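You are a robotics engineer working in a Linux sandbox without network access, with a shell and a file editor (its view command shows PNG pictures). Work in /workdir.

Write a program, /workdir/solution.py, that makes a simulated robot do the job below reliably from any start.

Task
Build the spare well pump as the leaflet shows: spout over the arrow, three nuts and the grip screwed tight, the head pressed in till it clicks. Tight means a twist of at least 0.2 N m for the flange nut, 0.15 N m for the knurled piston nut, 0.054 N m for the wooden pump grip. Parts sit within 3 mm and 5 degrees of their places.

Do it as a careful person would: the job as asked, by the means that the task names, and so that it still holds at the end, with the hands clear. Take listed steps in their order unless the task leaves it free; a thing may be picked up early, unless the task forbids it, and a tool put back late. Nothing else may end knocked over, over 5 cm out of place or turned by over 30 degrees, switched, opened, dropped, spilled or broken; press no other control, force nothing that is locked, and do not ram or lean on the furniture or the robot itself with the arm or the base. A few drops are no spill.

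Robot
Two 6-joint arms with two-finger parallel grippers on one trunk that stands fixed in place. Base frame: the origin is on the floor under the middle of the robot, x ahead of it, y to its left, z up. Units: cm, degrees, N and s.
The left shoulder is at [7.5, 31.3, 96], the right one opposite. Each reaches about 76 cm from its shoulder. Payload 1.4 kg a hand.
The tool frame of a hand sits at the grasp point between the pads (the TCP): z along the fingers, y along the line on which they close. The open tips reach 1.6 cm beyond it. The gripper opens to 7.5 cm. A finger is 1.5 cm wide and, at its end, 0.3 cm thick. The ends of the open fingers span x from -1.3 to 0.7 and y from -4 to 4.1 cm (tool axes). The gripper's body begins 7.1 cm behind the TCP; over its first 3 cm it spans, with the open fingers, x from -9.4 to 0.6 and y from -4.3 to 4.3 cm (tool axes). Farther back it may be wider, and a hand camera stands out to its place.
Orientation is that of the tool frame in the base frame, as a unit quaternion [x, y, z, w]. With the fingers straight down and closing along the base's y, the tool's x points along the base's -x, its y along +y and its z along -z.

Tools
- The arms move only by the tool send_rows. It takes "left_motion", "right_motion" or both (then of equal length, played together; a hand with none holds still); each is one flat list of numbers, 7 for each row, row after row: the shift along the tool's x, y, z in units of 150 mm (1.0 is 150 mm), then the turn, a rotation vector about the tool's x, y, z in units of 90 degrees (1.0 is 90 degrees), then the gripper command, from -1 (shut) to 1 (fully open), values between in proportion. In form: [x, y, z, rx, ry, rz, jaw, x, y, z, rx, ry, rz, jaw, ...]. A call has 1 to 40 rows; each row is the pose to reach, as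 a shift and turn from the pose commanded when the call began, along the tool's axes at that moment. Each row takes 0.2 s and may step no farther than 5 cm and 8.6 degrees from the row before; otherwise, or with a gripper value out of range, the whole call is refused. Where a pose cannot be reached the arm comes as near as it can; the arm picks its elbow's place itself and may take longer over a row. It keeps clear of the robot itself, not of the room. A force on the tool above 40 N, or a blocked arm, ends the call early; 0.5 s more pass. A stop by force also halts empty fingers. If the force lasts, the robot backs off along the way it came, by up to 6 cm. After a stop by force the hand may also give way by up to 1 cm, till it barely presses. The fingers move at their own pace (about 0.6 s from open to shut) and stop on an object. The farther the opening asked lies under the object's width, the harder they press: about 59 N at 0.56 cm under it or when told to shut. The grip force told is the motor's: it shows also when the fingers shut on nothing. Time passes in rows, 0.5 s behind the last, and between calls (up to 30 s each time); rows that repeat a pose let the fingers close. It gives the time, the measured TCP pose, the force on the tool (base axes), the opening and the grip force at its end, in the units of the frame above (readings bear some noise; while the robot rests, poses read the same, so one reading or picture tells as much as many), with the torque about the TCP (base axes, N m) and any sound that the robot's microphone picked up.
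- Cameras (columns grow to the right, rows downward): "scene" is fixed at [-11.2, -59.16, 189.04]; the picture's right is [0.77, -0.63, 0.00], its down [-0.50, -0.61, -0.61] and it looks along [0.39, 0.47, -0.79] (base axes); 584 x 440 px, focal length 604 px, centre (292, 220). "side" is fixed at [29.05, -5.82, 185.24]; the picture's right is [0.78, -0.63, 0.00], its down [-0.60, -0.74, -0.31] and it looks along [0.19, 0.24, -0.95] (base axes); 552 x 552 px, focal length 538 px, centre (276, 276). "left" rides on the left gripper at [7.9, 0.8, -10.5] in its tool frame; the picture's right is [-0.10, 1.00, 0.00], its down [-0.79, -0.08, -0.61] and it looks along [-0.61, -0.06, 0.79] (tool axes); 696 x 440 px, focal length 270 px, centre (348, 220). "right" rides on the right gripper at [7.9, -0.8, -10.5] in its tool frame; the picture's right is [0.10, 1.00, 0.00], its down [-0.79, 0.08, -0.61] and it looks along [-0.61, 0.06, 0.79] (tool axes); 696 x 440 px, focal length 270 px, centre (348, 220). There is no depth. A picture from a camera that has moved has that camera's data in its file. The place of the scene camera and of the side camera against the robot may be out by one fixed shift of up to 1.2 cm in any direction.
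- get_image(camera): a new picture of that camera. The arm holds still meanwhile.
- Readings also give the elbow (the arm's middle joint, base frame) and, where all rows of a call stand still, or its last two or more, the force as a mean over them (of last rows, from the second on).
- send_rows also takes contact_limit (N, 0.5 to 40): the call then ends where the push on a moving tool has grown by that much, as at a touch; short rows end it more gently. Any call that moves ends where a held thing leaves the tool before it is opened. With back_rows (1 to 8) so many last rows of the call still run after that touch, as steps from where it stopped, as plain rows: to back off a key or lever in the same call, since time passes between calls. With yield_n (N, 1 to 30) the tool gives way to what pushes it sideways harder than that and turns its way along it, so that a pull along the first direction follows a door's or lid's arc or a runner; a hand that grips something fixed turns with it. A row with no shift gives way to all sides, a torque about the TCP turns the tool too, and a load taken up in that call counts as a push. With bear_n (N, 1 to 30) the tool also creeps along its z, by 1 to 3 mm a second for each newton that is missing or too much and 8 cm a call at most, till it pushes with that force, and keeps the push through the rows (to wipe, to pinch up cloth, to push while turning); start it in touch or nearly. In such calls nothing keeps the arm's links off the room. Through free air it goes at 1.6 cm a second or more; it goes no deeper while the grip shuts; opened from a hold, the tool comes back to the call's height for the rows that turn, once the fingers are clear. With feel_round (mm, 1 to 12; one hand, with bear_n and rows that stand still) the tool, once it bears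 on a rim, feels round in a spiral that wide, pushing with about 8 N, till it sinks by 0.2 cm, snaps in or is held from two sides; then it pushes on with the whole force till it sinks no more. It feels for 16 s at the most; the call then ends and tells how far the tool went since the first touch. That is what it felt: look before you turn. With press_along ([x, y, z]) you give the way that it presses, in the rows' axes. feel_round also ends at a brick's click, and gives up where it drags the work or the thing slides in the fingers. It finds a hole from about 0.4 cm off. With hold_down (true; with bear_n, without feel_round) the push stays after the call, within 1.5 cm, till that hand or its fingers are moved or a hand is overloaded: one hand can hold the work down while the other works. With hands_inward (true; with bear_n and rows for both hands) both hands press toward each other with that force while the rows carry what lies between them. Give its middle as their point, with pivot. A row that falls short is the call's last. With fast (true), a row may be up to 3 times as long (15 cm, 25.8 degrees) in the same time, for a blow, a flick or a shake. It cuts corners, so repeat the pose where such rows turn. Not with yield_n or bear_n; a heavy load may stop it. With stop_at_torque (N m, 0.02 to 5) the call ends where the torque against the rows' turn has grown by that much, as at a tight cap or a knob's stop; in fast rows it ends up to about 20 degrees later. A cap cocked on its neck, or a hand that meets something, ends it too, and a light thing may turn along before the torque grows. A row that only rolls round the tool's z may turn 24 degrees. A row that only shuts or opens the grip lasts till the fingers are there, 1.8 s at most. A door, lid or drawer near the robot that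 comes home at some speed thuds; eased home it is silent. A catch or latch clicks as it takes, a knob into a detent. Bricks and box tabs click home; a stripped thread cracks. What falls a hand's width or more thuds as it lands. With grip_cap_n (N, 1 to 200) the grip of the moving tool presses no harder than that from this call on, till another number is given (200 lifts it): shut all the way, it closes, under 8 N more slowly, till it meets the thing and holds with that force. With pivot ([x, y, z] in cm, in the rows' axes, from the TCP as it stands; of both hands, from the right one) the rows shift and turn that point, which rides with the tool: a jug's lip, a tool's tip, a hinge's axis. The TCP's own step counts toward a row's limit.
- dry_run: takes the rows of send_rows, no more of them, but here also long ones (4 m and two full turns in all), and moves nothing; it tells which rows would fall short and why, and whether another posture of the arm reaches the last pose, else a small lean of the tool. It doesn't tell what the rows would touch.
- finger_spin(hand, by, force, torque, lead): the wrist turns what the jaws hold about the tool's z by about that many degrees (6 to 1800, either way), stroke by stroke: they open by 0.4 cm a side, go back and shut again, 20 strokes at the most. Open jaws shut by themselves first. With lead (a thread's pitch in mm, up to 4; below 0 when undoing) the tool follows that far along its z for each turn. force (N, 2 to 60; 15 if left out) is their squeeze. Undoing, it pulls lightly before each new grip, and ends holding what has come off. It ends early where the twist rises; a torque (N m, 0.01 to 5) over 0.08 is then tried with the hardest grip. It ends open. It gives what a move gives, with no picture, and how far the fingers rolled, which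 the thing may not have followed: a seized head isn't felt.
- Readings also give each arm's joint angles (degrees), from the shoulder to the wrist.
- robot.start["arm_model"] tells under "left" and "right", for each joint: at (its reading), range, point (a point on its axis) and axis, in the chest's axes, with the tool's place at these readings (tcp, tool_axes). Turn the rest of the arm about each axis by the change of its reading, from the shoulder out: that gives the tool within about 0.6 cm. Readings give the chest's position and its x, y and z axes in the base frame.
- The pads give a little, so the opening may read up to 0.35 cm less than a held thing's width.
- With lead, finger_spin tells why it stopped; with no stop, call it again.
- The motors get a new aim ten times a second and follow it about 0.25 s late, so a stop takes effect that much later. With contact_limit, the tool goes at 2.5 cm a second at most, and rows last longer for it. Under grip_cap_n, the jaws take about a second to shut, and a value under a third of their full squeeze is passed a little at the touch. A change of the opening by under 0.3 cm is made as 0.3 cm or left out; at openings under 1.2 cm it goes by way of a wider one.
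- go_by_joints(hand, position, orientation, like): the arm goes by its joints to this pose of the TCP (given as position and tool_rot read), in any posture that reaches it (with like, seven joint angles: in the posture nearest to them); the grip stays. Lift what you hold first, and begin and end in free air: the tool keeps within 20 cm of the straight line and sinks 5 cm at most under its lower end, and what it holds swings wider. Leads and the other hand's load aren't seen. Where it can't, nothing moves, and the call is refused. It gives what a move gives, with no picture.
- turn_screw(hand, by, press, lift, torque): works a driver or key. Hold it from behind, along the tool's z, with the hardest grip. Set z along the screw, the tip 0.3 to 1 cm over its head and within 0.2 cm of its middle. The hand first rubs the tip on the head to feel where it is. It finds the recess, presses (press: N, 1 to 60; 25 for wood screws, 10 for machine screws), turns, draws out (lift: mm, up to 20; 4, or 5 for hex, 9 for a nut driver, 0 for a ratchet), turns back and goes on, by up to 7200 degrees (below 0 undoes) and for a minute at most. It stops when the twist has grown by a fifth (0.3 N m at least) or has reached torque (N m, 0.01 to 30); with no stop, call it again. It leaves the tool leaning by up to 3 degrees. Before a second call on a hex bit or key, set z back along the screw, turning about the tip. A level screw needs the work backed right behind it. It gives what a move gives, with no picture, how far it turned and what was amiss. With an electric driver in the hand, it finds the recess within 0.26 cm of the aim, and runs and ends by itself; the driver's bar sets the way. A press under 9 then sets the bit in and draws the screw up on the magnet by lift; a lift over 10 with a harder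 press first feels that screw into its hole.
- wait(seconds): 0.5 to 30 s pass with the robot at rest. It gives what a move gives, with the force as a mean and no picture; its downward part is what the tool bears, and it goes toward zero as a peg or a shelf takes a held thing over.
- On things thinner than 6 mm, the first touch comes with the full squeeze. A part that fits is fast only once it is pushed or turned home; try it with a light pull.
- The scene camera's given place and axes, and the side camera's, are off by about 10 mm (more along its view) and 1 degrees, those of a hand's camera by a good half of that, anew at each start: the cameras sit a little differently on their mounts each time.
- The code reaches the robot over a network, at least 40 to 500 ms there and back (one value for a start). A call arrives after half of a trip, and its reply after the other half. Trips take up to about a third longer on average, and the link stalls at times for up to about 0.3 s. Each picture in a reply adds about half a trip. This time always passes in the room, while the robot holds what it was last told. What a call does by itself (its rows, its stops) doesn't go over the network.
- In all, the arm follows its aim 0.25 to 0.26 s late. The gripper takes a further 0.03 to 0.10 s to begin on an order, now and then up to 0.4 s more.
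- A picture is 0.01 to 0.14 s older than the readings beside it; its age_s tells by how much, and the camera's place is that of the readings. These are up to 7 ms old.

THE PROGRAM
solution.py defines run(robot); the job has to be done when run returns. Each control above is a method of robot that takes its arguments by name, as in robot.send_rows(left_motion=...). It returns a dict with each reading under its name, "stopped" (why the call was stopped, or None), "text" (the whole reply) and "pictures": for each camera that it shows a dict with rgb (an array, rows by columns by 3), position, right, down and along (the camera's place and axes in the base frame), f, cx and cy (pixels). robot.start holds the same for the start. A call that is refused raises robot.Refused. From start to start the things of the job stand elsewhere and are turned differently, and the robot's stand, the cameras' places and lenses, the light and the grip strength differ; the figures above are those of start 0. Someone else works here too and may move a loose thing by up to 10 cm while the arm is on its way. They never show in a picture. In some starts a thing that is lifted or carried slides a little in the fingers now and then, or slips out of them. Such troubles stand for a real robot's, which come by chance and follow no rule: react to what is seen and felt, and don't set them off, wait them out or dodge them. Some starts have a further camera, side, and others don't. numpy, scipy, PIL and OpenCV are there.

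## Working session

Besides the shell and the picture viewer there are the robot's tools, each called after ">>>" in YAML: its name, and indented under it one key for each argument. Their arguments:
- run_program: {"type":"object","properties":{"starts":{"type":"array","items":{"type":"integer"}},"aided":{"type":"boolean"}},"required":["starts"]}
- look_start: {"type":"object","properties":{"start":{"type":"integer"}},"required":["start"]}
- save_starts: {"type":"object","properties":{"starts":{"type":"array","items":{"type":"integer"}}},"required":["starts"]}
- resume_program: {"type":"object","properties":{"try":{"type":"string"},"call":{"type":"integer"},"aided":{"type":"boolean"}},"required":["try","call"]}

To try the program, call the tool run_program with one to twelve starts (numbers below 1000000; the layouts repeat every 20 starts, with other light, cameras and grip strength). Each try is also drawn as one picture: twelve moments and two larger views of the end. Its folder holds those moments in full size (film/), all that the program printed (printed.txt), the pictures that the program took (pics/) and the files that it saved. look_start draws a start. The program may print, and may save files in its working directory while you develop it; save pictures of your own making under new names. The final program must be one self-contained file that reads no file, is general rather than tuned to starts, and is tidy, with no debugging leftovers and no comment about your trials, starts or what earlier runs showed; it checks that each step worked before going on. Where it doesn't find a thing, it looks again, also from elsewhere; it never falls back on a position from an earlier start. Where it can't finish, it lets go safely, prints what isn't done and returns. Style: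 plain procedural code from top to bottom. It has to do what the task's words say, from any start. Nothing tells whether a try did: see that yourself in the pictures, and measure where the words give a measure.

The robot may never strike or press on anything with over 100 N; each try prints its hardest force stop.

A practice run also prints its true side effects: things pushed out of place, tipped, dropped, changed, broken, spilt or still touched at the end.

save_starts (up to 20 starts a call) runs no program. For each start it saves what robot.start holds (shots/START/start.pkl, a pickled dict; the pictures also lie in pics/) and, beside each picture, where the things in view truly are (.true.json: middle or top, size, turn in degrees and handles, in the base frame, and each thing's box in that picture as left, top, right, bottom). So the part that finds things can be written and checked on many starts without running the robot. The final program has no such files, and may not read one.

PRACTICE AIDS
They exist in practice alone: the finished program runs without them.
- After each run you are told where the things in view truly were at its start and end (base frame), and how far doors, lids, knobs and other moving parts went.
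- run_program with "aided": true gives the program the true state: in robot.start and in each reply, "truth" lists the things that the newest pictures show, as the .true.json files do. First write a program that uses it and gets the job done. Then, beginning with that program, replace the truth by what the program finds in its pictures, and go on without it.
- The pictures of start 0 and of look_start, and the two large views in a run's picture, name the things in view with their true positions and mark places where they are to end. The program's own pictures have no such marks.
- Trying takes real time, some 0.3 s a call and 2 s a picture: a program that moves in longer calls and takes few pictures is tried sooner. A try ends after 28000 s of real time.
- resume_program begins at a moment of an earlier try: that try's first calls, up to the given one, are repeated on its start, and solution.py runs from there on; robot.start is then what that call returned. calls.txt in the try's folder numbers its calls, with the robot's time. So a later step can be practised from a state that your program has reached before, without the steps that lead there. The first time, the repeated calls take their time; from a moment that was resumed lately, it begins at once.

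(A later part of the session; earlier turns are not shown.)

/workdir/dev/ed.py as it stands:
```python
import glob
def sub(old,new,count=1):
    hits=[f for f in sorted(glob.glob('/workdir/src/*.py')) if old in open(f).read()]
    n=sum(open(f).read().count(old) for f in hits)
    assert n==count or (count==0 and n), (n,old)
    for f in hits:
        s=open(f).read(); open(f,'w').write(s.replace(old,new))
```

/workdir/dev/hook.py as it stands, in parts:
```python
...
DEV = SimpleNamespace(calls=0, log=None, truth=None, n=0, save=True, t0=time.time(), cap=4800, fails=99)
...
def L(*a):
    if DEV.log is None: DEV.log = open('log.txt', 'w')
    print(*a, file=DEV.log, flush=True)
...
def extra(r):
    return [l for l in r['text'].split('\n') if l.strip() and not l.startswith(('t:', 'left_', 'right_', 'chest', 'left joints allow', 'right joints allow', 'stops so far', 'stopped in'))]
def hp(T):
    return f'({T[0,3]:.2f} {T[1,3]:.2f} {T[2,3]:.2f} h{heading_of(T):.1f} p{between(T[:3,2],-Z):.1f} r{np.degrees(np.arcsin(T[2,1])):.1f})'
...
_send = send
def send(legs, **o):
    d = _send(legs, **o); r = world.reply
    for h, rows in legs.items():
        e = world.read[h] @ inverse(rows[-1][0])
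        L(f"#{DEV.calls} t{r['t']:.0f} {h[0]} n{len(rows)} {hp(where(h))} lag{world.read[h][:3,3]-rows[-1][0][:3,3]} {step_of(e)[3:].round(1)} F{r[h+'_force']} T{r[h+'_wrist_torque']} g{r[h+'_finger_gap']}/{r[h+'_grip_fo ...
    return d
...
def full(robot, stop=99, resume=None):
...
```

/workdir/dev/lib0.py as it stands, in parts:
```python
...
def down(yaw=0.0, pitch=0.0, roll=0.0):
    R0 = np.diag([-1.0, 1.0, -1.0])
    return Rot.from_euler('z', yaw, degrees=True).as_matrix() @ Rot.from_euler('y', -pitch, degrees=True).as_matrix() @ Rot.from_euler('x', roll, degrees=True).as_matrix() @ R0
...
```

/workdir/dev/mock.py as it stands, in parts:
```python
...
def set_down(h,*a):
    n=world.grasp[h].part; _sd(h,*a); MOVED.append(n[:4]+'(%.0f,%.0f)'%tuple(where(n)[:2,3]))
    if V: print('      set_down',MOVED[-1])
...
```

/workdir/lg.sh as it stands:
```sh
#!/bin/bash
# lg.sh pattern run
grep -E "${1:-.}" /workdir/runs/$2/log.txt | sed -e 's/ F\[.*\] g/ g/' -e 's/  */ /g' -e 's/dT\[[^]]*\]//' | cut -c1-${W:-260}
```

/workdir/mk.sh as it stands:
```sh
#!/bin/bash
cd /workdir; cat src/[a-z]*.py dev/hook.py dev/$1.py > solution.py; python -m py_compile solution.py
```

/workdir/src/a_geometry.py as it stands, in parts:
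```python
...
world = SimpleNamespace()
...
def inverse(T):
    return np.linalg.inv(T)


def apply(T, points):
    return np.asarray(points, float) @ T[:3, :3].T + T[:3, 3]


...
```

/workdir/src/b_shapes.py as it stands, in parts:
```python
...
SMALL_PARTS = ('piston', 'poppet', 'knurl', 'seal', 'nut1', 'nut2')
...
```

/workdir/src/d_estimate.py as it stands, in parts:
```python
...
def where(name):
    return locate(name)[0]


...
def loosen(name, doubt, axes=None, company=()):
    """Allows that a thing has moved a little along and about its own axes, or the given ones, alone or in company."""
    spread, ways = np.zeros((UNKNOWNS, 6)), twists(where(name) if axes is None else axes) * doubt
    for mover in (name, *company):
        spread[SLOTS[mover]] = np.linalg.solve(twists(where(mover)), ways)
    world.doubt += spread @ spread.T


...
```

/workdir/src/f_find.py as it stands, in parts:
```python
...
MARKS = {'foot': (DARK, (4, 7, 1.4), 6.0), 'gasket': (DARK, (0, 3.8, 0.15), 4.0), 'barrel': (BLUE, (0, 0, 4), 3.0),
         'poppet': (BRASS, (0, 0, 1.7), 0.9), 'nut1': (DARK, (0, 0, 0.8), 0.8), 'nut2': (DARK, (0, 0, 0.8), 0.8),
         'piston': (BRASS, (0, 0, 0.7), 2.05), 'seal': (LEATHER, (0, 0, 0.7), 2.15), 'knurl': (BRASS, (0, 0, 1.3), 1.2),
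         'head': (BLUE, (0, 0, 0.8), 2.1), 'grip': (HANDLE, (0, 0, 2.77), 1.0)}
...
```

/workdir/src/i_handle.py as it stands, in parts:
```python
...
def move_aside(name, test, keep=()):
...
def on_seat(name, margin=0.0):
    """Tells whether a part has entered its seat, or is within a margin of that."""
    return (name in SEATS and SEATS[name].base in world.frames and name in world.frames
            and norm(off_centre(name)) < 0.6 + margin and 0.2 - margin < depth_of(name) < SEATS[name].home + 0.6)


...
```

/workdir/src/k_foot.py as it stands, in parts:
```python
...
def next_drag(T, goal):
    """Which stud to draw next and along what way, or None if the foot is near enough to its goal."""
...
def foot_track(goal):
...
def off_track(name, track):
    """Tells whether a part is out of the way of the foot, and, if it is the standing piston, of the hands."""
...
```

View /workdir/v/a.png

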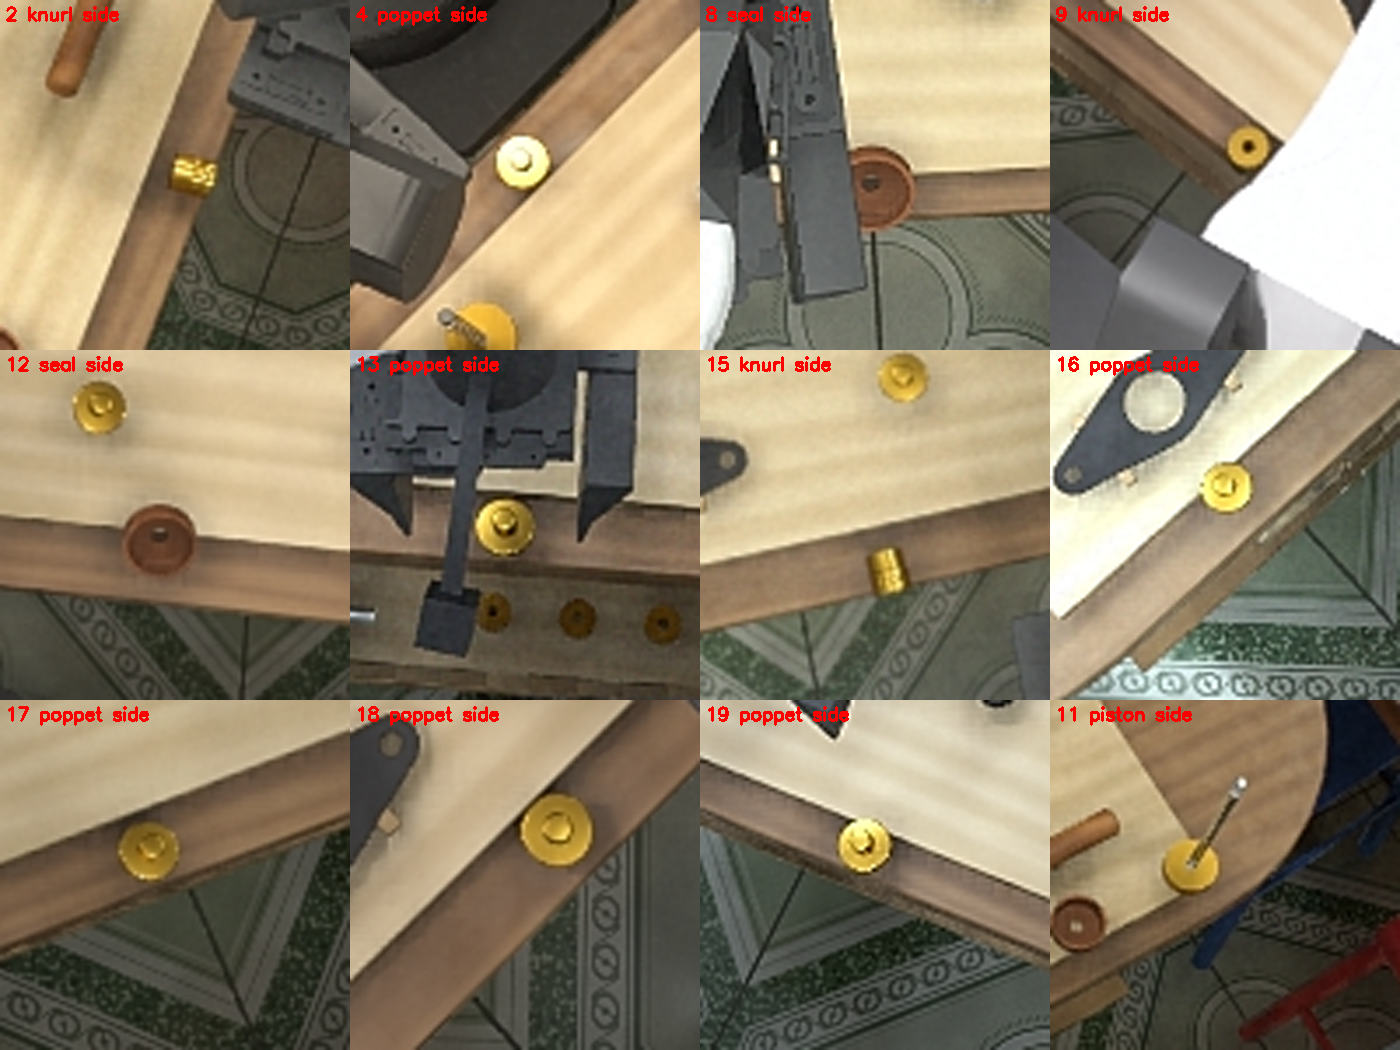

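```bash
cd /workdir; cp -r src v/src_old_8; cd dev; PYTHONPATH=.:$PYTHONPATH python - <<'E'
from ed import sub
sub('''def find_foot(hand, guess, stud):''','''def at_brink(name):
    """Tells whether a part lies off the board's near edge, where the table ends and a jolt may throw it down."""
    return apply(inverse(where('board')) @ where(name), MARKS[name][1])[0] < -15.8


def find_foot(hand, guess, stud):''',1)
sub('''        if not next_drag(where('foot'), goal):
            world.site, world.track = where('foot')[:3, 3], []
            return
        track = foot_track(goal)
        world.track = track[::3] + track[-1:]
        blocking = [name for name in SMALL_PARTS if not on_seat(name) and not off_track(name, track)]
        if blocking:
            name = min(blocking, key=lambda name: where(name)[0, 3] - 50 * (name == 'piston'))
            move_aside(name, partial(off_track, name, track))
        else:
''','''        track, there = foot_track(goal), not next_drag(where('foot'), goal)
        world.track = track[::3] + track[-1:]
        blocking = [name for name in SMALL_PARTS
                    if not on_seat(name) and (at_brink(name) or not there and not off_track(name, track))]
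        if blocking:
            name = min(blocking, key=lambda name: where(name)[0, 3] - 50 * (name == 'piston'))
            move_aside(name, partial(off_track, name, track))
        elif there:
            world.site, world.track = where('foot')[:3, 3], []
            return
        else:
''',1)
sub("loosen('piston', (0.1, 0.1, 0, 0.3, 0.3, 0))","loosen('piston', (0.1, 0.1, 0, 0.4, 0.4, 0))",1)
E
export OMP_NUM_THREADS=1; (timeout 570 python mock.py 2 15 8 12 4 > /tmp/m0.txt 2>&1 & timeout 570 python mock.py 9 13 16 17 18 19 > /tmp/m1.txt 2>&1; wait); cat /tmp/m0.txt /tmp/m1.txt
```

```text
   out of reach right (50.79 1.54 90.82 h60.0 p100.0 r0.0) -2.391536266759303
2 ok pist(54,-16) knur(44,-11) popp(47,26) seal(54,36) nut2(44,22) nut1(64,-8) Dl Dl sq-0 foot [52.28  4.04] 170 t1030 calls 416 looks 236 cpu 52
15 ok knur(50,32) nut1(50,22) nut2(60,34) Dl Dl Dl sq-0 foot [53.77  5.05] -172 t1018 calls 396 looks 227 cpu 42
8 ok pist(68,-10) seal(43,26) popp(53,-10) nut2(48,33) nut1(53,43) Dl Dl nut2l@25 sq-0 foot [49.87  5.52] 175 t1001 calls 405 looks 229 cpu 43
12 ok seal(34,-1) nut1(34,14) Dl Dr sq-0 foot [50.61 -4.02] -177 t934 calls 368 looks 211 cpu 38
4 ok pist(57,-21) popp(47,-18) seal(54,16) nut1(44,16) nut2(52,-16) Dr pist(64,-21) Dl sq-0 foot [51.38 -1.  ] 176 t1006 calls 411 looks 232 cpu 41
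9 ok knur(33,-0) pist(48,-21) sq-0 foot [51.42  2.29] 179 t897 calls 349 looks 204 cpu 41
13 ok popp(46,-17) nut1(39,-12) nut2(54,-15) Dl Dl Dl sq-0 foot [50.44  4.  ] 176 t958 calls 388 looks 219 cpu 42
16 ok pist(64,-18) popp(47,29) seal(40,24) nut2(44,-11) nut1(50,36) Dl Dl Dl Dl Dl Dl sq-0 foot [50.42  3.97] -175 t1093 calls 440 looks 243 cpu 43
17 ok popp(44,-16) nut1(40,-11) nut2(50,-21) Dl Dl Dl sq-0 foot [51.12  3.98] 179 t956 calls 389 looks 219 cpu 40
18 ok popp(40,12) nut2(40,2) nut1(40,-6) Dl Dr sq0 foot [51.37 -2.05] -175 t948 calls 377 looks 217 cpu 36
19 ok popp(38,3) nut2(41,25) nut1(38,18) seal(51,-12) Dl seal(38,-7) Dl pist(63,-25) sq1 foot [50.22  3.95] -174 t1056 calls 428 looks 238 cpu 50
```

```bash
cd /workdir/dev; sed -i "s/MOVED.append(n\[:4\]+'(%.0f,%.0f)'%tuple(where(n)\[:2,3\]))/MOVED.append(n[:4]+'(%.0f,%.0f)'%tuple(where(n)[:2,3])+'L'*int(where(n)[2,2]<0.5))/" mock.py; export OMP_NUM_THREADS=1; (N=1 timeout 570 python mock.py 2 15 -v > /tmp/m0.txt 2>&1 & timeout 570 python t_find.py > /tmp/m1.txt 2>&1; wait); cat /tmp/m0.txt; tail -50 /tmp/m1.txt
```

```text
      park left
      park right
   bring the foot within reach
      reach right piston (65.87 -3.49 88.39 h-3.0 p70.0 r0.0)
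      park left
      park left
      set_down pist(54,-16)
      reach right knurl (37.60 -14.35 74.10 h5.0 p0.0 r-0.0)
      park left
      park left
      set_down knur(44,-11)L
      reach left poppet (43.58 11.06 76.96 h-48.0 p40.0 r0.0)
      park right
      park right
      set_down popp(47,26)
      reach left seal (46.01 2.50 75.37 h-99.0 p45.0 r0.0)
      park right
      park right
      set_down seal(54,36)
      reach left nut2 (51.32 21.37 75.06 h-44.0 p50.0 r0.0)
      park right
      park right
      set_down nut2(44,22)
      reach right nut1 (52.44 3.23 75.06 h34.0 p50.0 r0.0)
      park left
      park left
      set_down nut1(64,-8)
      drag stud1 [-7.56 -9.32  0.  ] left foot [62.9  19.25] 176
      reach left stud1 (63.14 25.98 78.96 h-34.0 p40.0 r0.0)
      park right
      drag stud2 [-9.85 -6.86  0.  ] left foot [58.44 10.47] -156
      reach left stud2 (60.79 4.63 78.90 h-36.4 p50.0 r0.0)
      park right
      park right
      park left
2 ok pist(54,-16) knur(44,-11)L popp(47,26) seal(54,36) nut2(44,22) nut1(64,-8) Dl Dl foot [52.35  4.06] 170 t168 calls 93 looks 37 cpu 13
      park right
      park left
   bring the foot within reach
      reach left knurl (42.40 30.95 74.10 h5.0 p0.0 r-0.0)
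      park right
      park right
      set_down knur(50,32)L
      reach left nut1 (52.09 14.42 75.06 h25.0 p50.0 r0.0)
      park right
      park right
      set_down nut1(50,22)
      reach left nut2 (55.92 9.93 75.06 h-30.0 p50.0 r0.0)
      park right
      park right
      set_down nut2(60,34)
      drag stud1 [-9.35 -7.53  0.  ] left foot [67.9 17. ] -180
      reach left stud1 (67.54 23.54 78.90 h10.0 p50.0 r0.0)
      park right
      drag stud2 [-10.55  -5.72   0.  ] left foot [62.29 10.63] -146
      reach left stud2 (65.62 5.38 78.83 h-25.5 p60.0 r0.0)
      park right
      drag stud1 [-3.01 -1.06  0.  ] left foot [55.74  6.06] 178
      reach left stud1 (55.93 12.92 78.96 h-72.3 p40.0 r0.0)
      park right
      park right
      park left
15 ok knur(50,32)L nut1(50,22) nut2(60,34) Dl Dl Dl foot [53.84  5.05] -173 t107 calls 64 looks 24 cpu 8
1 2+23+0s  foo 0.17/y-0 gas 0.05 bar 0.06/y0 pop 0.11 nut 0.06 nut 0.08 pis 0.08 sea 0.06 knu 0.07 hea 0.04 gri 0.13
     poor: []
     lens [ 0.27 -0.27 -0.11 -0.38 -0.29  0.24] [-0.35 -0.64  0.59  0.35 -0.41 -0.05] fingers [1.   1.   0.97 0.99 0.89 0.92 0.92 0.99 0.98 1.   1.   0.98 0.93 0.98 1.   0.97 0.96 0.97]
12 2+21+0s  foo 0.18/y-0 gas 0.08 bar 0.09/y0 pop 0.11 nut 0.10 nut 0.08 pis 0.20 sea 0.14/t39v36 knu 0.11 hea 0.06 gri 0.12
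     poor: []
     lens [ 0.32 -0.4  -0.11 -0.41 -0.08 -0.06] [ 0.63 -0.35  0.95  0.07 -0.03 -0.12] fingers [1.   1.   1.   0.99 0.81 0.97 0.95 0.94 1.   1.   1.   1.   0.91 0.95 1.   0.94 0.98 0.91]
7 2+19+0s  foo 0.18/y-0 gas 0.07 bar 0.06/y0 pop 0.09 nut 0.08 nut 0.07 pis 0.11 sea 0.22/t35v24 knu 0.07 hea 0.06 gri 0.08
     poor: []
     lens [-0.22  0.04 -0.19 -0.16 -0.57 -0.11] [ 0.18 -0.21  0.27 -0.15  0.27 -0.43] fingers [1.   1.   1.   1.   0.85 0.96 1.   1.   1.   1.   0.97 0.97 1.   0.85 0.86]
20 1+12+0s  foo 0.11/y0 gas 0.13 bar 0.05/y0 pop 0.17 nut 0.10 nut 0.08 pis 0.07 sea 0.11 knu 0.06 hea 0.10 gri 0.04
     poor: []
     lens [-0.26 -0.16 -0.53 -0.39 -0.17  0.21] [-0.06  0.12  1.22 -0.07 -0.46 -0.12] fingers [0.97 0.97 1.   0.97 0.96 1.   0.98 1.  ]
22 1+12+0s  foo 0.22/y0 gas 0.08 bar 0.06/y0 pop 0.14 nut 0.10 nut 0.12 pis 0.13 sea 0.06 knu 0.15/t89v90 hea 0.08 gri 0.11
     poor: []
     lens [ 0.16  0.16 -0.32  0.4   0.85  0.19] [ 0.37 -0.08  0.95 -0.3   0.73 -0.49] fingers [1.   1.   1.   0.91 1.   1.   1.   1.  ]
23 1+13+0s  foo 0.23/y0 gas 0.12 bar 0.05/y0 pop 0.11 nut 0.11 nut 0.11 pis 0.13 sea 0.03/t28v28 knu 0.12 hea 0.09 gri 0.12
     poor: []
     lens [-0.31 -0.05  0.38 -0.26  0.24 -0.39] [ 0.07  0.26 -1.26 -0.12 -0.12  0.3 ] fingers [1.   1.   1.   0.96 0.98 1.   0.98 0.98]
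26 1+12+0s  foo 0.07/y-0 gas 0.08 bar 0.07/y-0 pop 0.13 nut 0.15 nut 0.15 pis 0.21 sea 0.19 knu 0.18 hea 0.19 gri 0.23
     poor: []
     lens [-0.05  0.45 -0.48 -0.16 -0.09  0.02] [-0.07  0.47 -0.28  0.23 -0.23  0.09] fingers [1.   1.   1.   0.93 0.98 1.   0.98 1.  ]
27 1+12+0s  foo 0.22/y-0 gas 0.10 bar 0.05/y0 pop 0.12 nut 0.10 nut 0.11 pis 0.12 sea 0.09/t24v24 knu 0.09 hea 0.07 gri 0.14
     poor: []
     lens [ 0.21 -0.09 -0.79 -0.38 -0.36 -0.35] [-0.65 -0.15 -0.83  0.16 -0.35 -0.24] fingers [0.99 1.   1.   0.93 0.95 0.95 0.98 0.98]
29 1+12+0s  foo 0.23/y-0 gas 0.34 bar 0.27/y-0 pop 0.20 nut 0.04 nut 0.19 pis 1.02/t94v97 sea 0.34 knu 0.14 hea 0.15 gri 0.26
     poor: []
     lens [ 0.12 -0.53  0.76  0.04  0.19  0.22] [-0.01  0.34  0.37 -1.   -0.3   0.37] fingers [1.   1.   0.99 0.96 0.98 0.99 0.88 1.  ]
30 1+12+0s  foo 0.23/y0 gas 0.25 bar 0.13/y0 pop 0.22 nut 0.12 nut 0.22 pis 0.29 sea 0.03/t33v33 knu 0.09 hea 0.08 gri 0.17
     poor: []
     lens [-0.05  0.14  0.22 -0.23 -0.21  0.38] [-0.09 -0.61  1.82 -0.31  0.41  0.35] fingers [1.   1.   1.   0.96 0.98 0.98 0.95 1.  ]
33 1+12+0s  foo 0.25/y-1 gas 0.34 bar 0.32/y0 pop 0.25 nut 0.12 nut 0.08 pis 0.16 sea 0.44 knu 0.27 hea 0.25 gri 0.22
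     poor: []
     lens [ 0.34  0.37  1.7  -0.58  0.35 -0.18] [ 0.05  0.16  0.1   0.28  0.14 -0.01] fingers [1.   1.   1.   0.91 0.98 0.95 0.98 1.  ]
34 1+12+0s  foo 0.22/y0 gas 0.11 bar 0.09/y0 pop 0.10 nut 0.09 nut 0.10 pis 0.10 sea 0.18/t26v23 knu 0.09 hea 0.06 gri 0.08
     poor: []
     lens [-0.03 -0.95 -0.05 -0.47  0.39  0.72] [0.21 0.42 0.05 0.49 0.08 0.1 ] fingers [0.99 1.   0.99 0.98 0.98 1.   0.98 1.  ]
35 1+11+0s  foo 0.25/y-0 gas 0.16 bar 0.28/y-1 pop 0.19 nut 0.17 nut 0.16 pis 0.18 sea 0.19/t29v28 knu 0.15/t91v90 hea 0.13 gri 0.10
     poor: []
     lens [ 0.03 -0.42 -0.72 -0.13 -0.47 -0.22] [ 0.27  0.45 -1.12 -0.32 -0.2   0.17] fingers [0.98 0.97 1.   0.94 0.98 0.98 0.98 0.96]
37 1+12+0s  foo 0.20/y0 gas 0.11 bar 0.06/y0 pop 0.15 nut 0.12 nut 0.13 pis 0.11 sea 0.11 knu 0.13 hea 0.12 gri 0.08
     poor: []
     lens [ 0.38 -0.41 -0.2  -0.1   0.71  0.06] [ 0.03 -0.29 -0.14  0.26  0.29  0.4 ] fingers [0.99 1.   0.99 0.94 0.98 1.   0.89 1.  ]
39 1+12+0s  foo 0.24/y-0 gas 0.32 bar 0.25/y0 pop 0.21 nut 0.15 nut 0.14 pis 0.37/t96v96 sea 0.07 knu 0.14 hea 0.15 gri 0.16
     poor: []
     lens [-0.3  -0.06 -0.12 -0.07  0.07  0.15] [-0.08 -0.75  0.67  0.07 -0.54 -0.34] fingers [1.   0.98 1.   0.98 0.98 0.98 0.93 1.  ]
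```

```bash
cd /workdir; cat > dev/x7.py <<'E'
def run(robot):
    DEV.fails=4; full(robot)
E
cd dev; PYTHONPATH=.:$PYTHONPATH python - <<'E'
s=open('hook.py').read()
s=s.replace("""    d = _send(legs, **o); r = world.reply
""","""    try: d = _send(legs, **o)
    except Trouble as e:
        r = world.reply; L(f"#{DEV.calls} SLIP", e, r['stopped'], extra(r), *[f"{h[0]} {hp(where(h))} g{r[h+'_finger_gap']}/{r[h+'_grip_force']}" for h in legs]); raise
    r = world.reply
""")
open('hook.py','w').write(s)
E
cd ..; ./mk.sh x7
```

```text
(no output)
```

>>> run_program:
  starts: [102,109,112,116]

```text
start 102: the program ran to its end; ended at 616 s after 443 calls; force stops 0; side effects: none; picture: runs/058_start102/film.png
truly, at the start (base frame, cm): pump foot middle [63.6, 19.2, 76.4], turned -94.0 degrees; rubber gasket middle [47.0, 41.0, 74.1], turned -90.0 degrees; brass poppet middle [44.0, 10.6, 74.8], turned 42.0 degrees; pump barrel middle [60.4, 41.0, 79.4], turned -90.0 degrees; pump piston middle [66.1, -3.5, 81.4], turned 167.0 degrees; leather seal middle [45.9, 1.8, 73.9], turned -79.0 degrees; flange nut middle [53.0, 3.6, 74.0], turned 124.0 degrees; flange nut middle [51.8, 20.9, 74.0], turned -34.0 degrees; knurled piston nut middle [38.2, -14.3, 73.2], turned -84.0 degrees; pump head middle [61.0, -22.0, 74.6], turned -90.0 degrees; wooden pump grip middle [48.0, -20.0, 75.1], turned -90.0 degrees; pump board middle [57.0, 12.0, 73.2], turned -90.0 degrees
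truly, at the end (base frame, cm): pump foot middle [52.0, 4.8, 76.4], turned -87.0 degrees; rubber gasket middle [51.3, 4.8, 76.9], turned 94.0 degrees; brass poppet middle [51.3, 4.8, 76.8], turned -11.0 degrees; pump barrel middle [48.6, 4.6, 83.3], turned -86.0 degrees; pump piston middle [54.3, -16.0, 81.4], turned 154.0 degrees; leather seal middle [54.5, 36.4, 73.9], turned -48.0 degrees; flange nut middle [44.1, -0.9, 74.0], turned 57.0 degrees; flange nut middle [50.9, 11.4, 79.4], turned -89.0 degrees; knurled piston nut middle [44.6, -12.3, 74.4], turned 14.0 degrees; pump head middle [60.9, -22.1, 74.6], turned -90.0 degrees; wooden pump grip middle [47.9, -20.1, 75.1], turned -90.0 degrees; pump board middle [56.9, 11.9, 73.2], turned -90.0 degrees
While trying to bring the foot within reach: the nut2 has slipped out of the left hand.
While trying to put the first flange nut on: the nut1 is not where it should be.
While trying to put the second flange nut on: the nut2 is out of reach.
While trying to put the second flange nut on: the nut2 is out of reach.
While trying to put the second flange nut on: the nut2 is out of reach.
dev: stop after Trouble('the nut2 is out of reach')
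t 615 calls 443 real 1078

start 109: the program ran to its end; ended at 1292 s after 823 calls; force stops 0; side effects: none; picture: runs/058_start109/film.png
truly, at the start (base frame, cm): pump foot middle [52.2, 2.3, 76.4], turned -91.0 degrees; rubber gasket middle [35.9, 31.4, 74.1], turned -91.0 degrees; brass poppet middle [33.1, 13.6, 74.8], turned 76.0 degrees; pump barrel middle [49.3, 31.3, 79.4], turned -91.0 degrees; pump piston middle [47.1, -51.4, 73.2], turned -166.0 degrees; leather seal middle [36.2, -37.5, 73.9], turned 178.0 degrees; flange nut middle [37.4, 7.9, 74.0], turned 10.0 degrees; flange nut middle [39.8, -7.1, 74.0], turned -121.0 degrees; knurled piston nut middle [27.6, -15.8, 73.3], turned 134.0 degrees; pump head middle [49.2, -31.7, 74.6], turned -91.0 degrees; wooden pump grip middle [36.3, -29.6, 75.1], turned -91.0 degrees; pump board middle [45.6, 2.3, 73.2], turned -91.0 degrees
truly, at the end (base frame, cm): pump foot middle [52.3, 2.3, 76.4], turned -91.0 degrees; rubber gasket middle [51.7, 2.2, 76.9], turned 89.0 degrees; brass poppet middle [51.8, 2.3, 76.8], turned 75.0 degrees; pump barrel middle [48.9, 2.3, 83.3], turned -91.0 degrees; pump piston middle [51.5, 2.3, 87.5], turned -32.0 degrees; leather seal middle [51.6, 2.4, 81.4], turned -172.0 degrees; flange nut middle [51.7, 8.9, 78.7], turned -120.0 degrees; flange nut middle [51.6, -4.3, 78.7], turned 170.0 degrees; knurled piston nut middle [51.5, 2.4, 82.3], turned 160.0 degrees; pump head middle [51.6, 2.2, 90.3], turned -123.0 degrees; wooden pump grip middle [51.6, 2.2, 96.3], turned -92.0 degrees
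While trying to put the piston in: the piston is not where it should be.
While trying to put the knurled nut on: the knurl has slipped out of the right hand.
The pump is built.
t 1292 calls 823 real 3130

start 112: the program ran to its end; ended at 1476 s after 871 calls; force stops 0; side effects: none; picture: runs/058_start112/film.png
truly, at the start (base frame, cm): pump foot middle [55.3, -6.1, 76.4], turned -91.0 degrees; rubber gasket middle [37.0, 31.0, 74.1], turned -90.0 degrees; brass poppet middle [37.7, -9.1, 74.8], turned -106.0 degrees; pump barrel middle [50.4, 31.0, 79.4], turned -90.0 degrees; pump piston middle [58.1, -34.4, 81.4], turned -78.0 degrees; leather seal middle [30.5, -13.3, 73.7], turned -149.0 degrees; flange nut middle [42.6, 4.0, 74.0], turned 20.0 degrees; flange nut middle [43.3, 10.7, 74.0], turned 120.0 degrees; knurled piston nut middle [33.2, -29.7, 74.5], turned 74.0 degrees; pump head middle [51.0, -32.0, 74.6], turned -90.0 degrees; wooden pump grip middle [38.0, -30.0, 75.1], turned -90.0 degrees; pump board middle [47.0, 2.0, 73.2], turned -90.0 degrees
truly, at the end (base frame, cm): pump foot middle [52.1, -4.6, 76.4], turned -88.0 degrees; rubber gasket middle [51.5, -4.7, 76.9], turned 92.0 degrees; brass poppet middle [51.4, -4.6, 76.8], turned -137.0 degrees; pump barrel middle [48.8, -4.8, 83.3], turned -88.0 degrees; pump piston middle [51.4, -4.6, 87.5], turned 80.0 degrees; leather seal middle [51.4, -4.6, 81.4], turned 27.0 degrees; flange nut middle [51.3, 2.0, 78.7], turned 53.0 degrees; flange nut middle [51.6, -11.2, 78.7], turned 113.0 degrees; knurled piston nut middle [51.4, -4.6, 82.3], turned 73.0 degrees; pump head middle [51.5, -4.7, 90.3], turned -74.0 degrees; wooden pump grip middle [51.4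, -4.7, 96.3], turned -86.0 degrees
The pump is built.
t 1476 calls 871 real 3985

start 116: the program ran to its end; ended at 1318 s after 899 calls; force stops 0; side effects: none; picture: runs/058_start116/film.png
truly, at the start (base frame, cm): pump foot middle [59.2, 14.6, 76.4], turned 91.0 degrees; rubber gasket middle [42.0, 41.0, 74.1], turned -90.0 degrees; brass poppet middle [35.0, 41.2, 73.6], turned -80.0 degrees; pump barrel middle [55.4, 41.0, 79.4], turned -90.0 degrees; pump piston middle [63.2, -8.2, 81.4], turned 44.0 degrees; leather seal middle [40.0, -5.0, 73.9], turned 29.0 degrees; flange nut middle [46.7, 17.8, 74.0], turned 7.0 degrees; flange nut middle [41.8, 15.3, 74.0], turned -180.0 degrees; knurled piston nut middle [52.0, -15.2, 74.5], turned -22.0 degrees; pump head middle [56.0, -22.0, 74.6], turned -90.0 degrees; wooden pump grip middle [43.0, -20.0, 75.1], turned -90.0 degrees; pump board middle [52.0, 12.0, 73.2], turned -90.0 degrees
truly, at the end (base frame, cm): pump foot middle [52.5, 4.6, 76.4], turned -85.0 degrees; rubber gasket middle [51.9, 4.4, 76.9], turned 95.0 degrees; brass poppet middle [51.9, 4.5, 76.8], turned -146.0 degrees; pump barrel middle [49.2, 4.3, 83.3], turned -85.0 degrees; pump piston middle [51.7, 4.6, 87.5], turned 51.0 degrees; leather seal middle [51.8, 4.5, 81.4], turned -71.0 degrees; flange nut middle [51.3, 11.1, 78.7], turned -93.0 degrees; flange nut middle [52.4, -2.1, 78.7], turned -168.0 degrees; knurled piston nut middle [51.7, 4.6, 82.3], turned -133.0 degrees; pump head middle [51.8, 4.5, 90.2], turned -126.0 degrees; wooden pump grip middle [42.7, -22.2, 75.0], turned -92.0 degrees; pump board middle [52.0, 11.9, 73.2], turned -90.0 degrees
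While trying to tighten the flange nuts: the nut2 does not run down its thread.
While trying to screw the grip on: the grip is not where it should be.
While trying to screw the grip on: the grip has slipped out of the right hand.
While trying to screw the grip on: the grip is not where it should be.
dev: stop after Trouble('the grip is not where it should be')
t 1317 calls 899 real 2883
```

```bash
cd /workdir; W=230 ./lg.sh "^(>>>>|!!!!|==|>> (drag|reach|set_down|search|lay|expect nut)|    [a-z]+[0-9]? )|heard|SLIP" 058_start102 | head -150
```

```text
>> search ['foot', 'barrel', 'gasket', 'head', 'grip']
>> lay barrel (63.21 40.98 73.20 tilt0.0@0 yaw180.0)
>> lay head (60.89 -22.06 73.20 tilt0.0@0 yaw0.0)
>> lay gasket (46.95 40.94 74.05 tilt0.0@0 yaw0.0)
>> lay foot (63.18 19.12 73.20 tilt0.0@0 yaw175.5)
>> lay grip (47.94 -20.06 73.23 tilt0.0@0 yaw180.0)
>> lay foot (63.08 19.14 73.23 tilt0.1@177 yaw176.2)
>> search []
>> search ['piston', 'poppet', 'knurl', 'seal', 'nut1', 'nut2']
>> lay piston (66.19 -3.40 73.20 tilt0.0@0 yaw0.0)
>> lay knurl (37.00 -14.22 73.20 tilt90.0@0 yaw0.0)
>> lay seal (46.01 1.75 73.20 tilt0.0@0 yaw0.0)
>> lay poppet (44.16 10.62 73.20 tilt0.0@0 yaw0.0)
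>> lay nut1 (51.99 20.76 73.20 tilt0.0@0 yaw0.0)
>> lay nut2 (53.13 3.49 73.20 tilt0.0@0 yaw0.0)
>> search []
 foot (63.14 19.15 73.25 tilt0.2@173 yaw176.2) None 
 gasket (47.12 40.93 73.98 tilt0.3@142 yaw-0.3) None 
 barrel (63.14 40.93 73.17 tilt0.2@-26 yaw-179.9) None 
 poppet (44.11 10.58 73.23 tilt0.0@-105 yaw0.6) None 
 nut1 (51.94 20.86 73.18 tilt0.0@9 yaw-2.4) None 
 nut2 (53.09 3.56 73.19 tilt0.0@12 yaw0.1) None 
 piston (66.20 -3.56 73.19 tilt0.1@76 yaw0.4) None 
 seal (45.93 1.78 73.23 tilt0.0@27 yaw0.9) None 
 knurl (37.01 -14.50 73.25 tilt89.1@6 yaw-19.4) None 
 head (61.02 -22.02 73.19 tilt0.3@131 yaw-0.1) None 
 grip (48.02 -20.01 73.24 tilt0.3@-73 yaw-179.6) None 
== survey1 call 20 t 32 real 67
>> lay knurl (39.57 -14.23 73.26 tilt90.3@-174 yaw-34.1)
>>>> bring the foot within reach
>> reach right piston (65.98 -3.55 88.43 h-2.5 p69.9 r-0.1)
>> set_down right piston
>> lay piston (54.51 -16.11 73.18 tilt0.0@0 yaw-15.0)
>> reach right knurl (37.70 -14.53 74.16 h7.4 p0.0 r-0.0)
>> set_down right knurl
>> lay knurl (44.51 -11.13 74.39 tilt90.0@-75 yaw-165.0)
>> reach left poppet (43.51 10.51 77.02 h0.7 p39.9 r0.0)
>> set_down left poppet
>> lay poppet (47.04 26.38 73.20 tilt0.0@0 yaw60.8)
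>> reach left seal (45.28 1.73 75.43 h0.2 p44.7 r0.1)
>> set_down left seal
>> lay seal (54.54 36.38 73.20 tilt0.0@0 yaw30.2)
>> reach left nut1 (51.26 20.75 75.07 h6.2 p50.0 r0.1)
>> expect nut1 232/1.00/0.36
>> expect nut1 258/0.94/0.98
>> set_down left nut1
>> lay nut1 (44.56 21.39 73.20 tilt0.0@0 yaw34.6)
>> expect nut1 229/0.98/0.50
>> reach left nut2 (52.45 3.56 75.07 h-0.2 p50.1 r-0.0)
>> expect nut2 236/0.97/0.39
>> expect nut2 236/0.97/0.42
>> set_down left nut2
#117 SLIP the nut2 has slipped out of the left hand stopped in row 5 (left hand): the held thing left the tool; the commanded pose is now the measured one [] l (51.06 -2.06 77.87 h-29.9 p49.5 r-0.0) g0.0/40.2
!!!! Trouble('the nut2 has slipped out of the left hand') ['place_foot', 'move_aside', 'set_down', 'travel', 'gets_to', '<genexpr>', 'go', 'play', '<genexpr>', 'send', 'send']
>> search []
>> search []
>> search ['nut2']
>> lay nut2 (43.12 67.51 72.00 tilt0.0@0 yaw0.0)
>> search []
 foot (63.11 19.12 73.22 tilt0.2@-156 yaw176.6) None 
 gasket (46.98 40.88 74.01 tilt0.2@115 yaw-0.0) None 
 barrel (63.00 40.93 73.19 tilt0.2@-51 yaw-179.7) None 
 poppet (46.80 26.41 73.27 tilt0.1@-30 yaw59.7) None 
 nut1 (44.51 21.36 73.27 tilt0.1@-51 yaw35.0) None 
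 nut2 (43.27 67.53 72.00 tilt0.0@-90 yaw-0.0) None 
 piston (54.50 -15.90 73.22 tilt0.5@-11 yaw-16.6) None 
 seal (54.64 36.44 73.27 tilt0.2@71 yaw22.3) None 
 knurl (44.47 -11.03 74.40 tilt89.2@-75 yaw-50.9) None 
 head (61.10 -22.03 73.19 tilt0.4@121 yaw-0.3) None 
 grip (48.12 -20.06 73.22 tilt0.3@-55 yaw-179.5) None 
== survey2 call 138 t 192 real 322
>> lay knurl (44.51 -11.00 74.40 tilt89.3@-75 yaw-26.7)
>>>> bring the foot within reach
>> drag stud1 [-7.64 -9.25 0. ] left foot (63.14 19.16 73.23 tilt0.2@-154 yaw176.6) guess (58.65 10.52 73.23 tilt0.2@-126 yaw-155.2)
>> reach left stud1 (63.28 25.89 78.99 h-33.4 p40.1 r0.2)
>> lay foot (58.81 12.68 73.23 tilt0.2@-128 yaw-157.2)
>> reach left nut1 (44.00 21.00 75.12 h35.3 p50.0 r0.1)
>> expect nut1 237/0.99/0.39
>> expect nut1 237/0.88/0.43
>> set_down left nut1
>> lay nut1 (54.46 28.93 73.18 tilt0.0@0 yaw30.1)
>> expect nut1 240/1.00/0.58
>> drag stud2 [-8.86 -8.09 0. ] left foot (58.62 12.76 73.22 tilt0.3@-123 yaw-157.7) guess (53.24 5.07 73.22 tilt0.3@-154 yaw171.5)
>> reach left stud2 (60.87 6.75 78.95 h-27.7 p40.0 r0.3)
>> lay foot (53.84 5.79 73.21 tilt0.2@-140 yaw172.9)
>> drag stud1 [-3.61 -2.15 0. ] left foot (53.77 6.22 73.22 tilt0.2@-130 yaw172.6) guess (51.44 4.03 73.22 tilt0.2@-118 yaw-176.3)
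>> reach left stud1 (54.55 13.01 79.00 h-77.4 p39.9 r0.2)
>> lay foot (51.61 4.37 73.25 tilt0.3@-107 yaw-176.3)
== s0 call 197 t 284 real 492
>>>> lay the gasket on
>> reach left gasket (46.97 40.50 75.31 h90.0 p24.8 r-0.1)
 gasket depth 2.89 (-0.04 -0.04 3.51 tilt0.3@-158 yaw0.2)
== s1 call 244 t 336 real 622
>>>> put the poppet in
>> reach left poppet (46.48 25.90 77.06 h60.3 p40.0 r0.2)
 poppet depth 1.61 (-0.04 -0.03 1.89 tilt1.3@-99 yaw127.7)
== s2 call 274 t 375 real 691
>>>> set the barrel on
>> reach left barrel (63.09 40.94 83.89 h-19.8 p44.9 r0.1)
 barrel depth 2.55 (0.05 0.01 3.85 tilt0.1@24 yaw-0.1)
== s3 call 316 t 422 real 784
>>>> put the first flange nut on
>> lay nut1 (43.22 67.64 72.00 tilt0.0@-93 yaw-0.0)
>> lay nut2 (54.62 29.03 73.22 tilt0.2@-44 yaw29.3)
>> reach left nut1 (42.55 67.64 73.86 h-0.0 p50.0 r0.0)
>> expect nut1 238/0.17/0.00
!!!! Trouble('the nut1 is not where it should be') ['put_on_nut', 'bring_in', 'fetch', 'pick', 'reach', 'expect']
>> search []
>> search []
>> search ['nut1']
>> lay nut1 (44.30 -0.77 73.20 tilt0.0@0 yaw0.0)
>> search []
 foot (51.37 4.87 73.30 tilt0.2@-78 yaw-176.5) None 
 gasket (51.41 4.90 76.81 tilt0.3@-22 yaw-176.3) foot 
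 barrel (51.29 4.83 77.12 tilt0.1@-129 yaw-176.4) foot 
 poppet (51.39 4.92 75.19 tilt0.6@65 yaw-48.5) foot 
 nut1 (44.12 -0.82 73.26 tilt0.0@-130 yaw0.0) None 
 nut2 (54.60 28.93 73.18 tilt0.2@-26 yaw29.5) None 
 piston (54.27 -15.94 73.23 tilt0.4@-15 yaw-14.5) None 
 seal (54.56 36.41 73.27 tilt0.7@61 yaw21.6) None 
 knurl (44.28 -11.02 74.43 tilt89.8@-75 yaw-1.4) None 
 head (60.89 -22.08 73.19 tilt0.4@107 yaw-0.6) None 
 grip (47.91 -20.09 73.23 tilt0.4@-42 yaw-179.6) None 
== survey3 call 341 t 464 real 842
>> lay knurl (44.28 -11.02 74.43 tilt89.8@-75 yaw2.8)
>>>> put the first flange nut on
>> lay nut1 (54.61 28.93 73.18 tilt0.2@-26 yaw29.5)
>> lay nut2 (44.11 -0.81 73.26 tilt0.1@-127 yaw0.3)
>> reach left nut1 (54.03 28.60 75.04 h29.5 p49.9 r0.2)
>> expect nut1 231/0.97/0.50
>> expect nut1 238/0.88/0.42
>> expect nut1 54/0.99/0.37 230/0.93/0.38
>> expect nut1 234/1.00/0.81 133/0.91/0.43
 nut1 depth 1.03 (-0.03 -6.59 5.37 tilt0.9@161 yaw120.3)
== s4 call 376 t 507 real 921
>>>> put the second flange nut on
!!!! Trouble('the nut2 is out of reach') ['put_on_nut', 'bring_in', 'fetch', 'move_aside']
>> search []
>> search []
>> search []
>> search []
 foot (51.34 4.92 73.30 tilt0.2@-59 yaw-176.4) None 
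 gasket (51.38 4.96 76.81 tilt0.3@-20 yaw-176.2) foot 
 barrel (51.26 4.89 77.12 tilt0.1@-147 yaw-176.3) foot 
 poppet (51.35 4.98 75.19 tilt0.7@64 yaw-48.4) foot 
 nut1 (50.96 11.48 78.68 tilt1.0@-18 yaw-56.1) foot 
 nut2 (44.05 -0.75 73.28 tilt0.0@149 yaw-1.1) None 
 piston (54.26 -15.89 73.23 tilt0.5@-14 yaw-14.4) None 
 seal (54.51 36.47 73.26 tilt0.7@58 yaw21.8) None 
 knurl (44.29 -10.97 74.44 tilt90.0@-76 yaw13.1) None 
```

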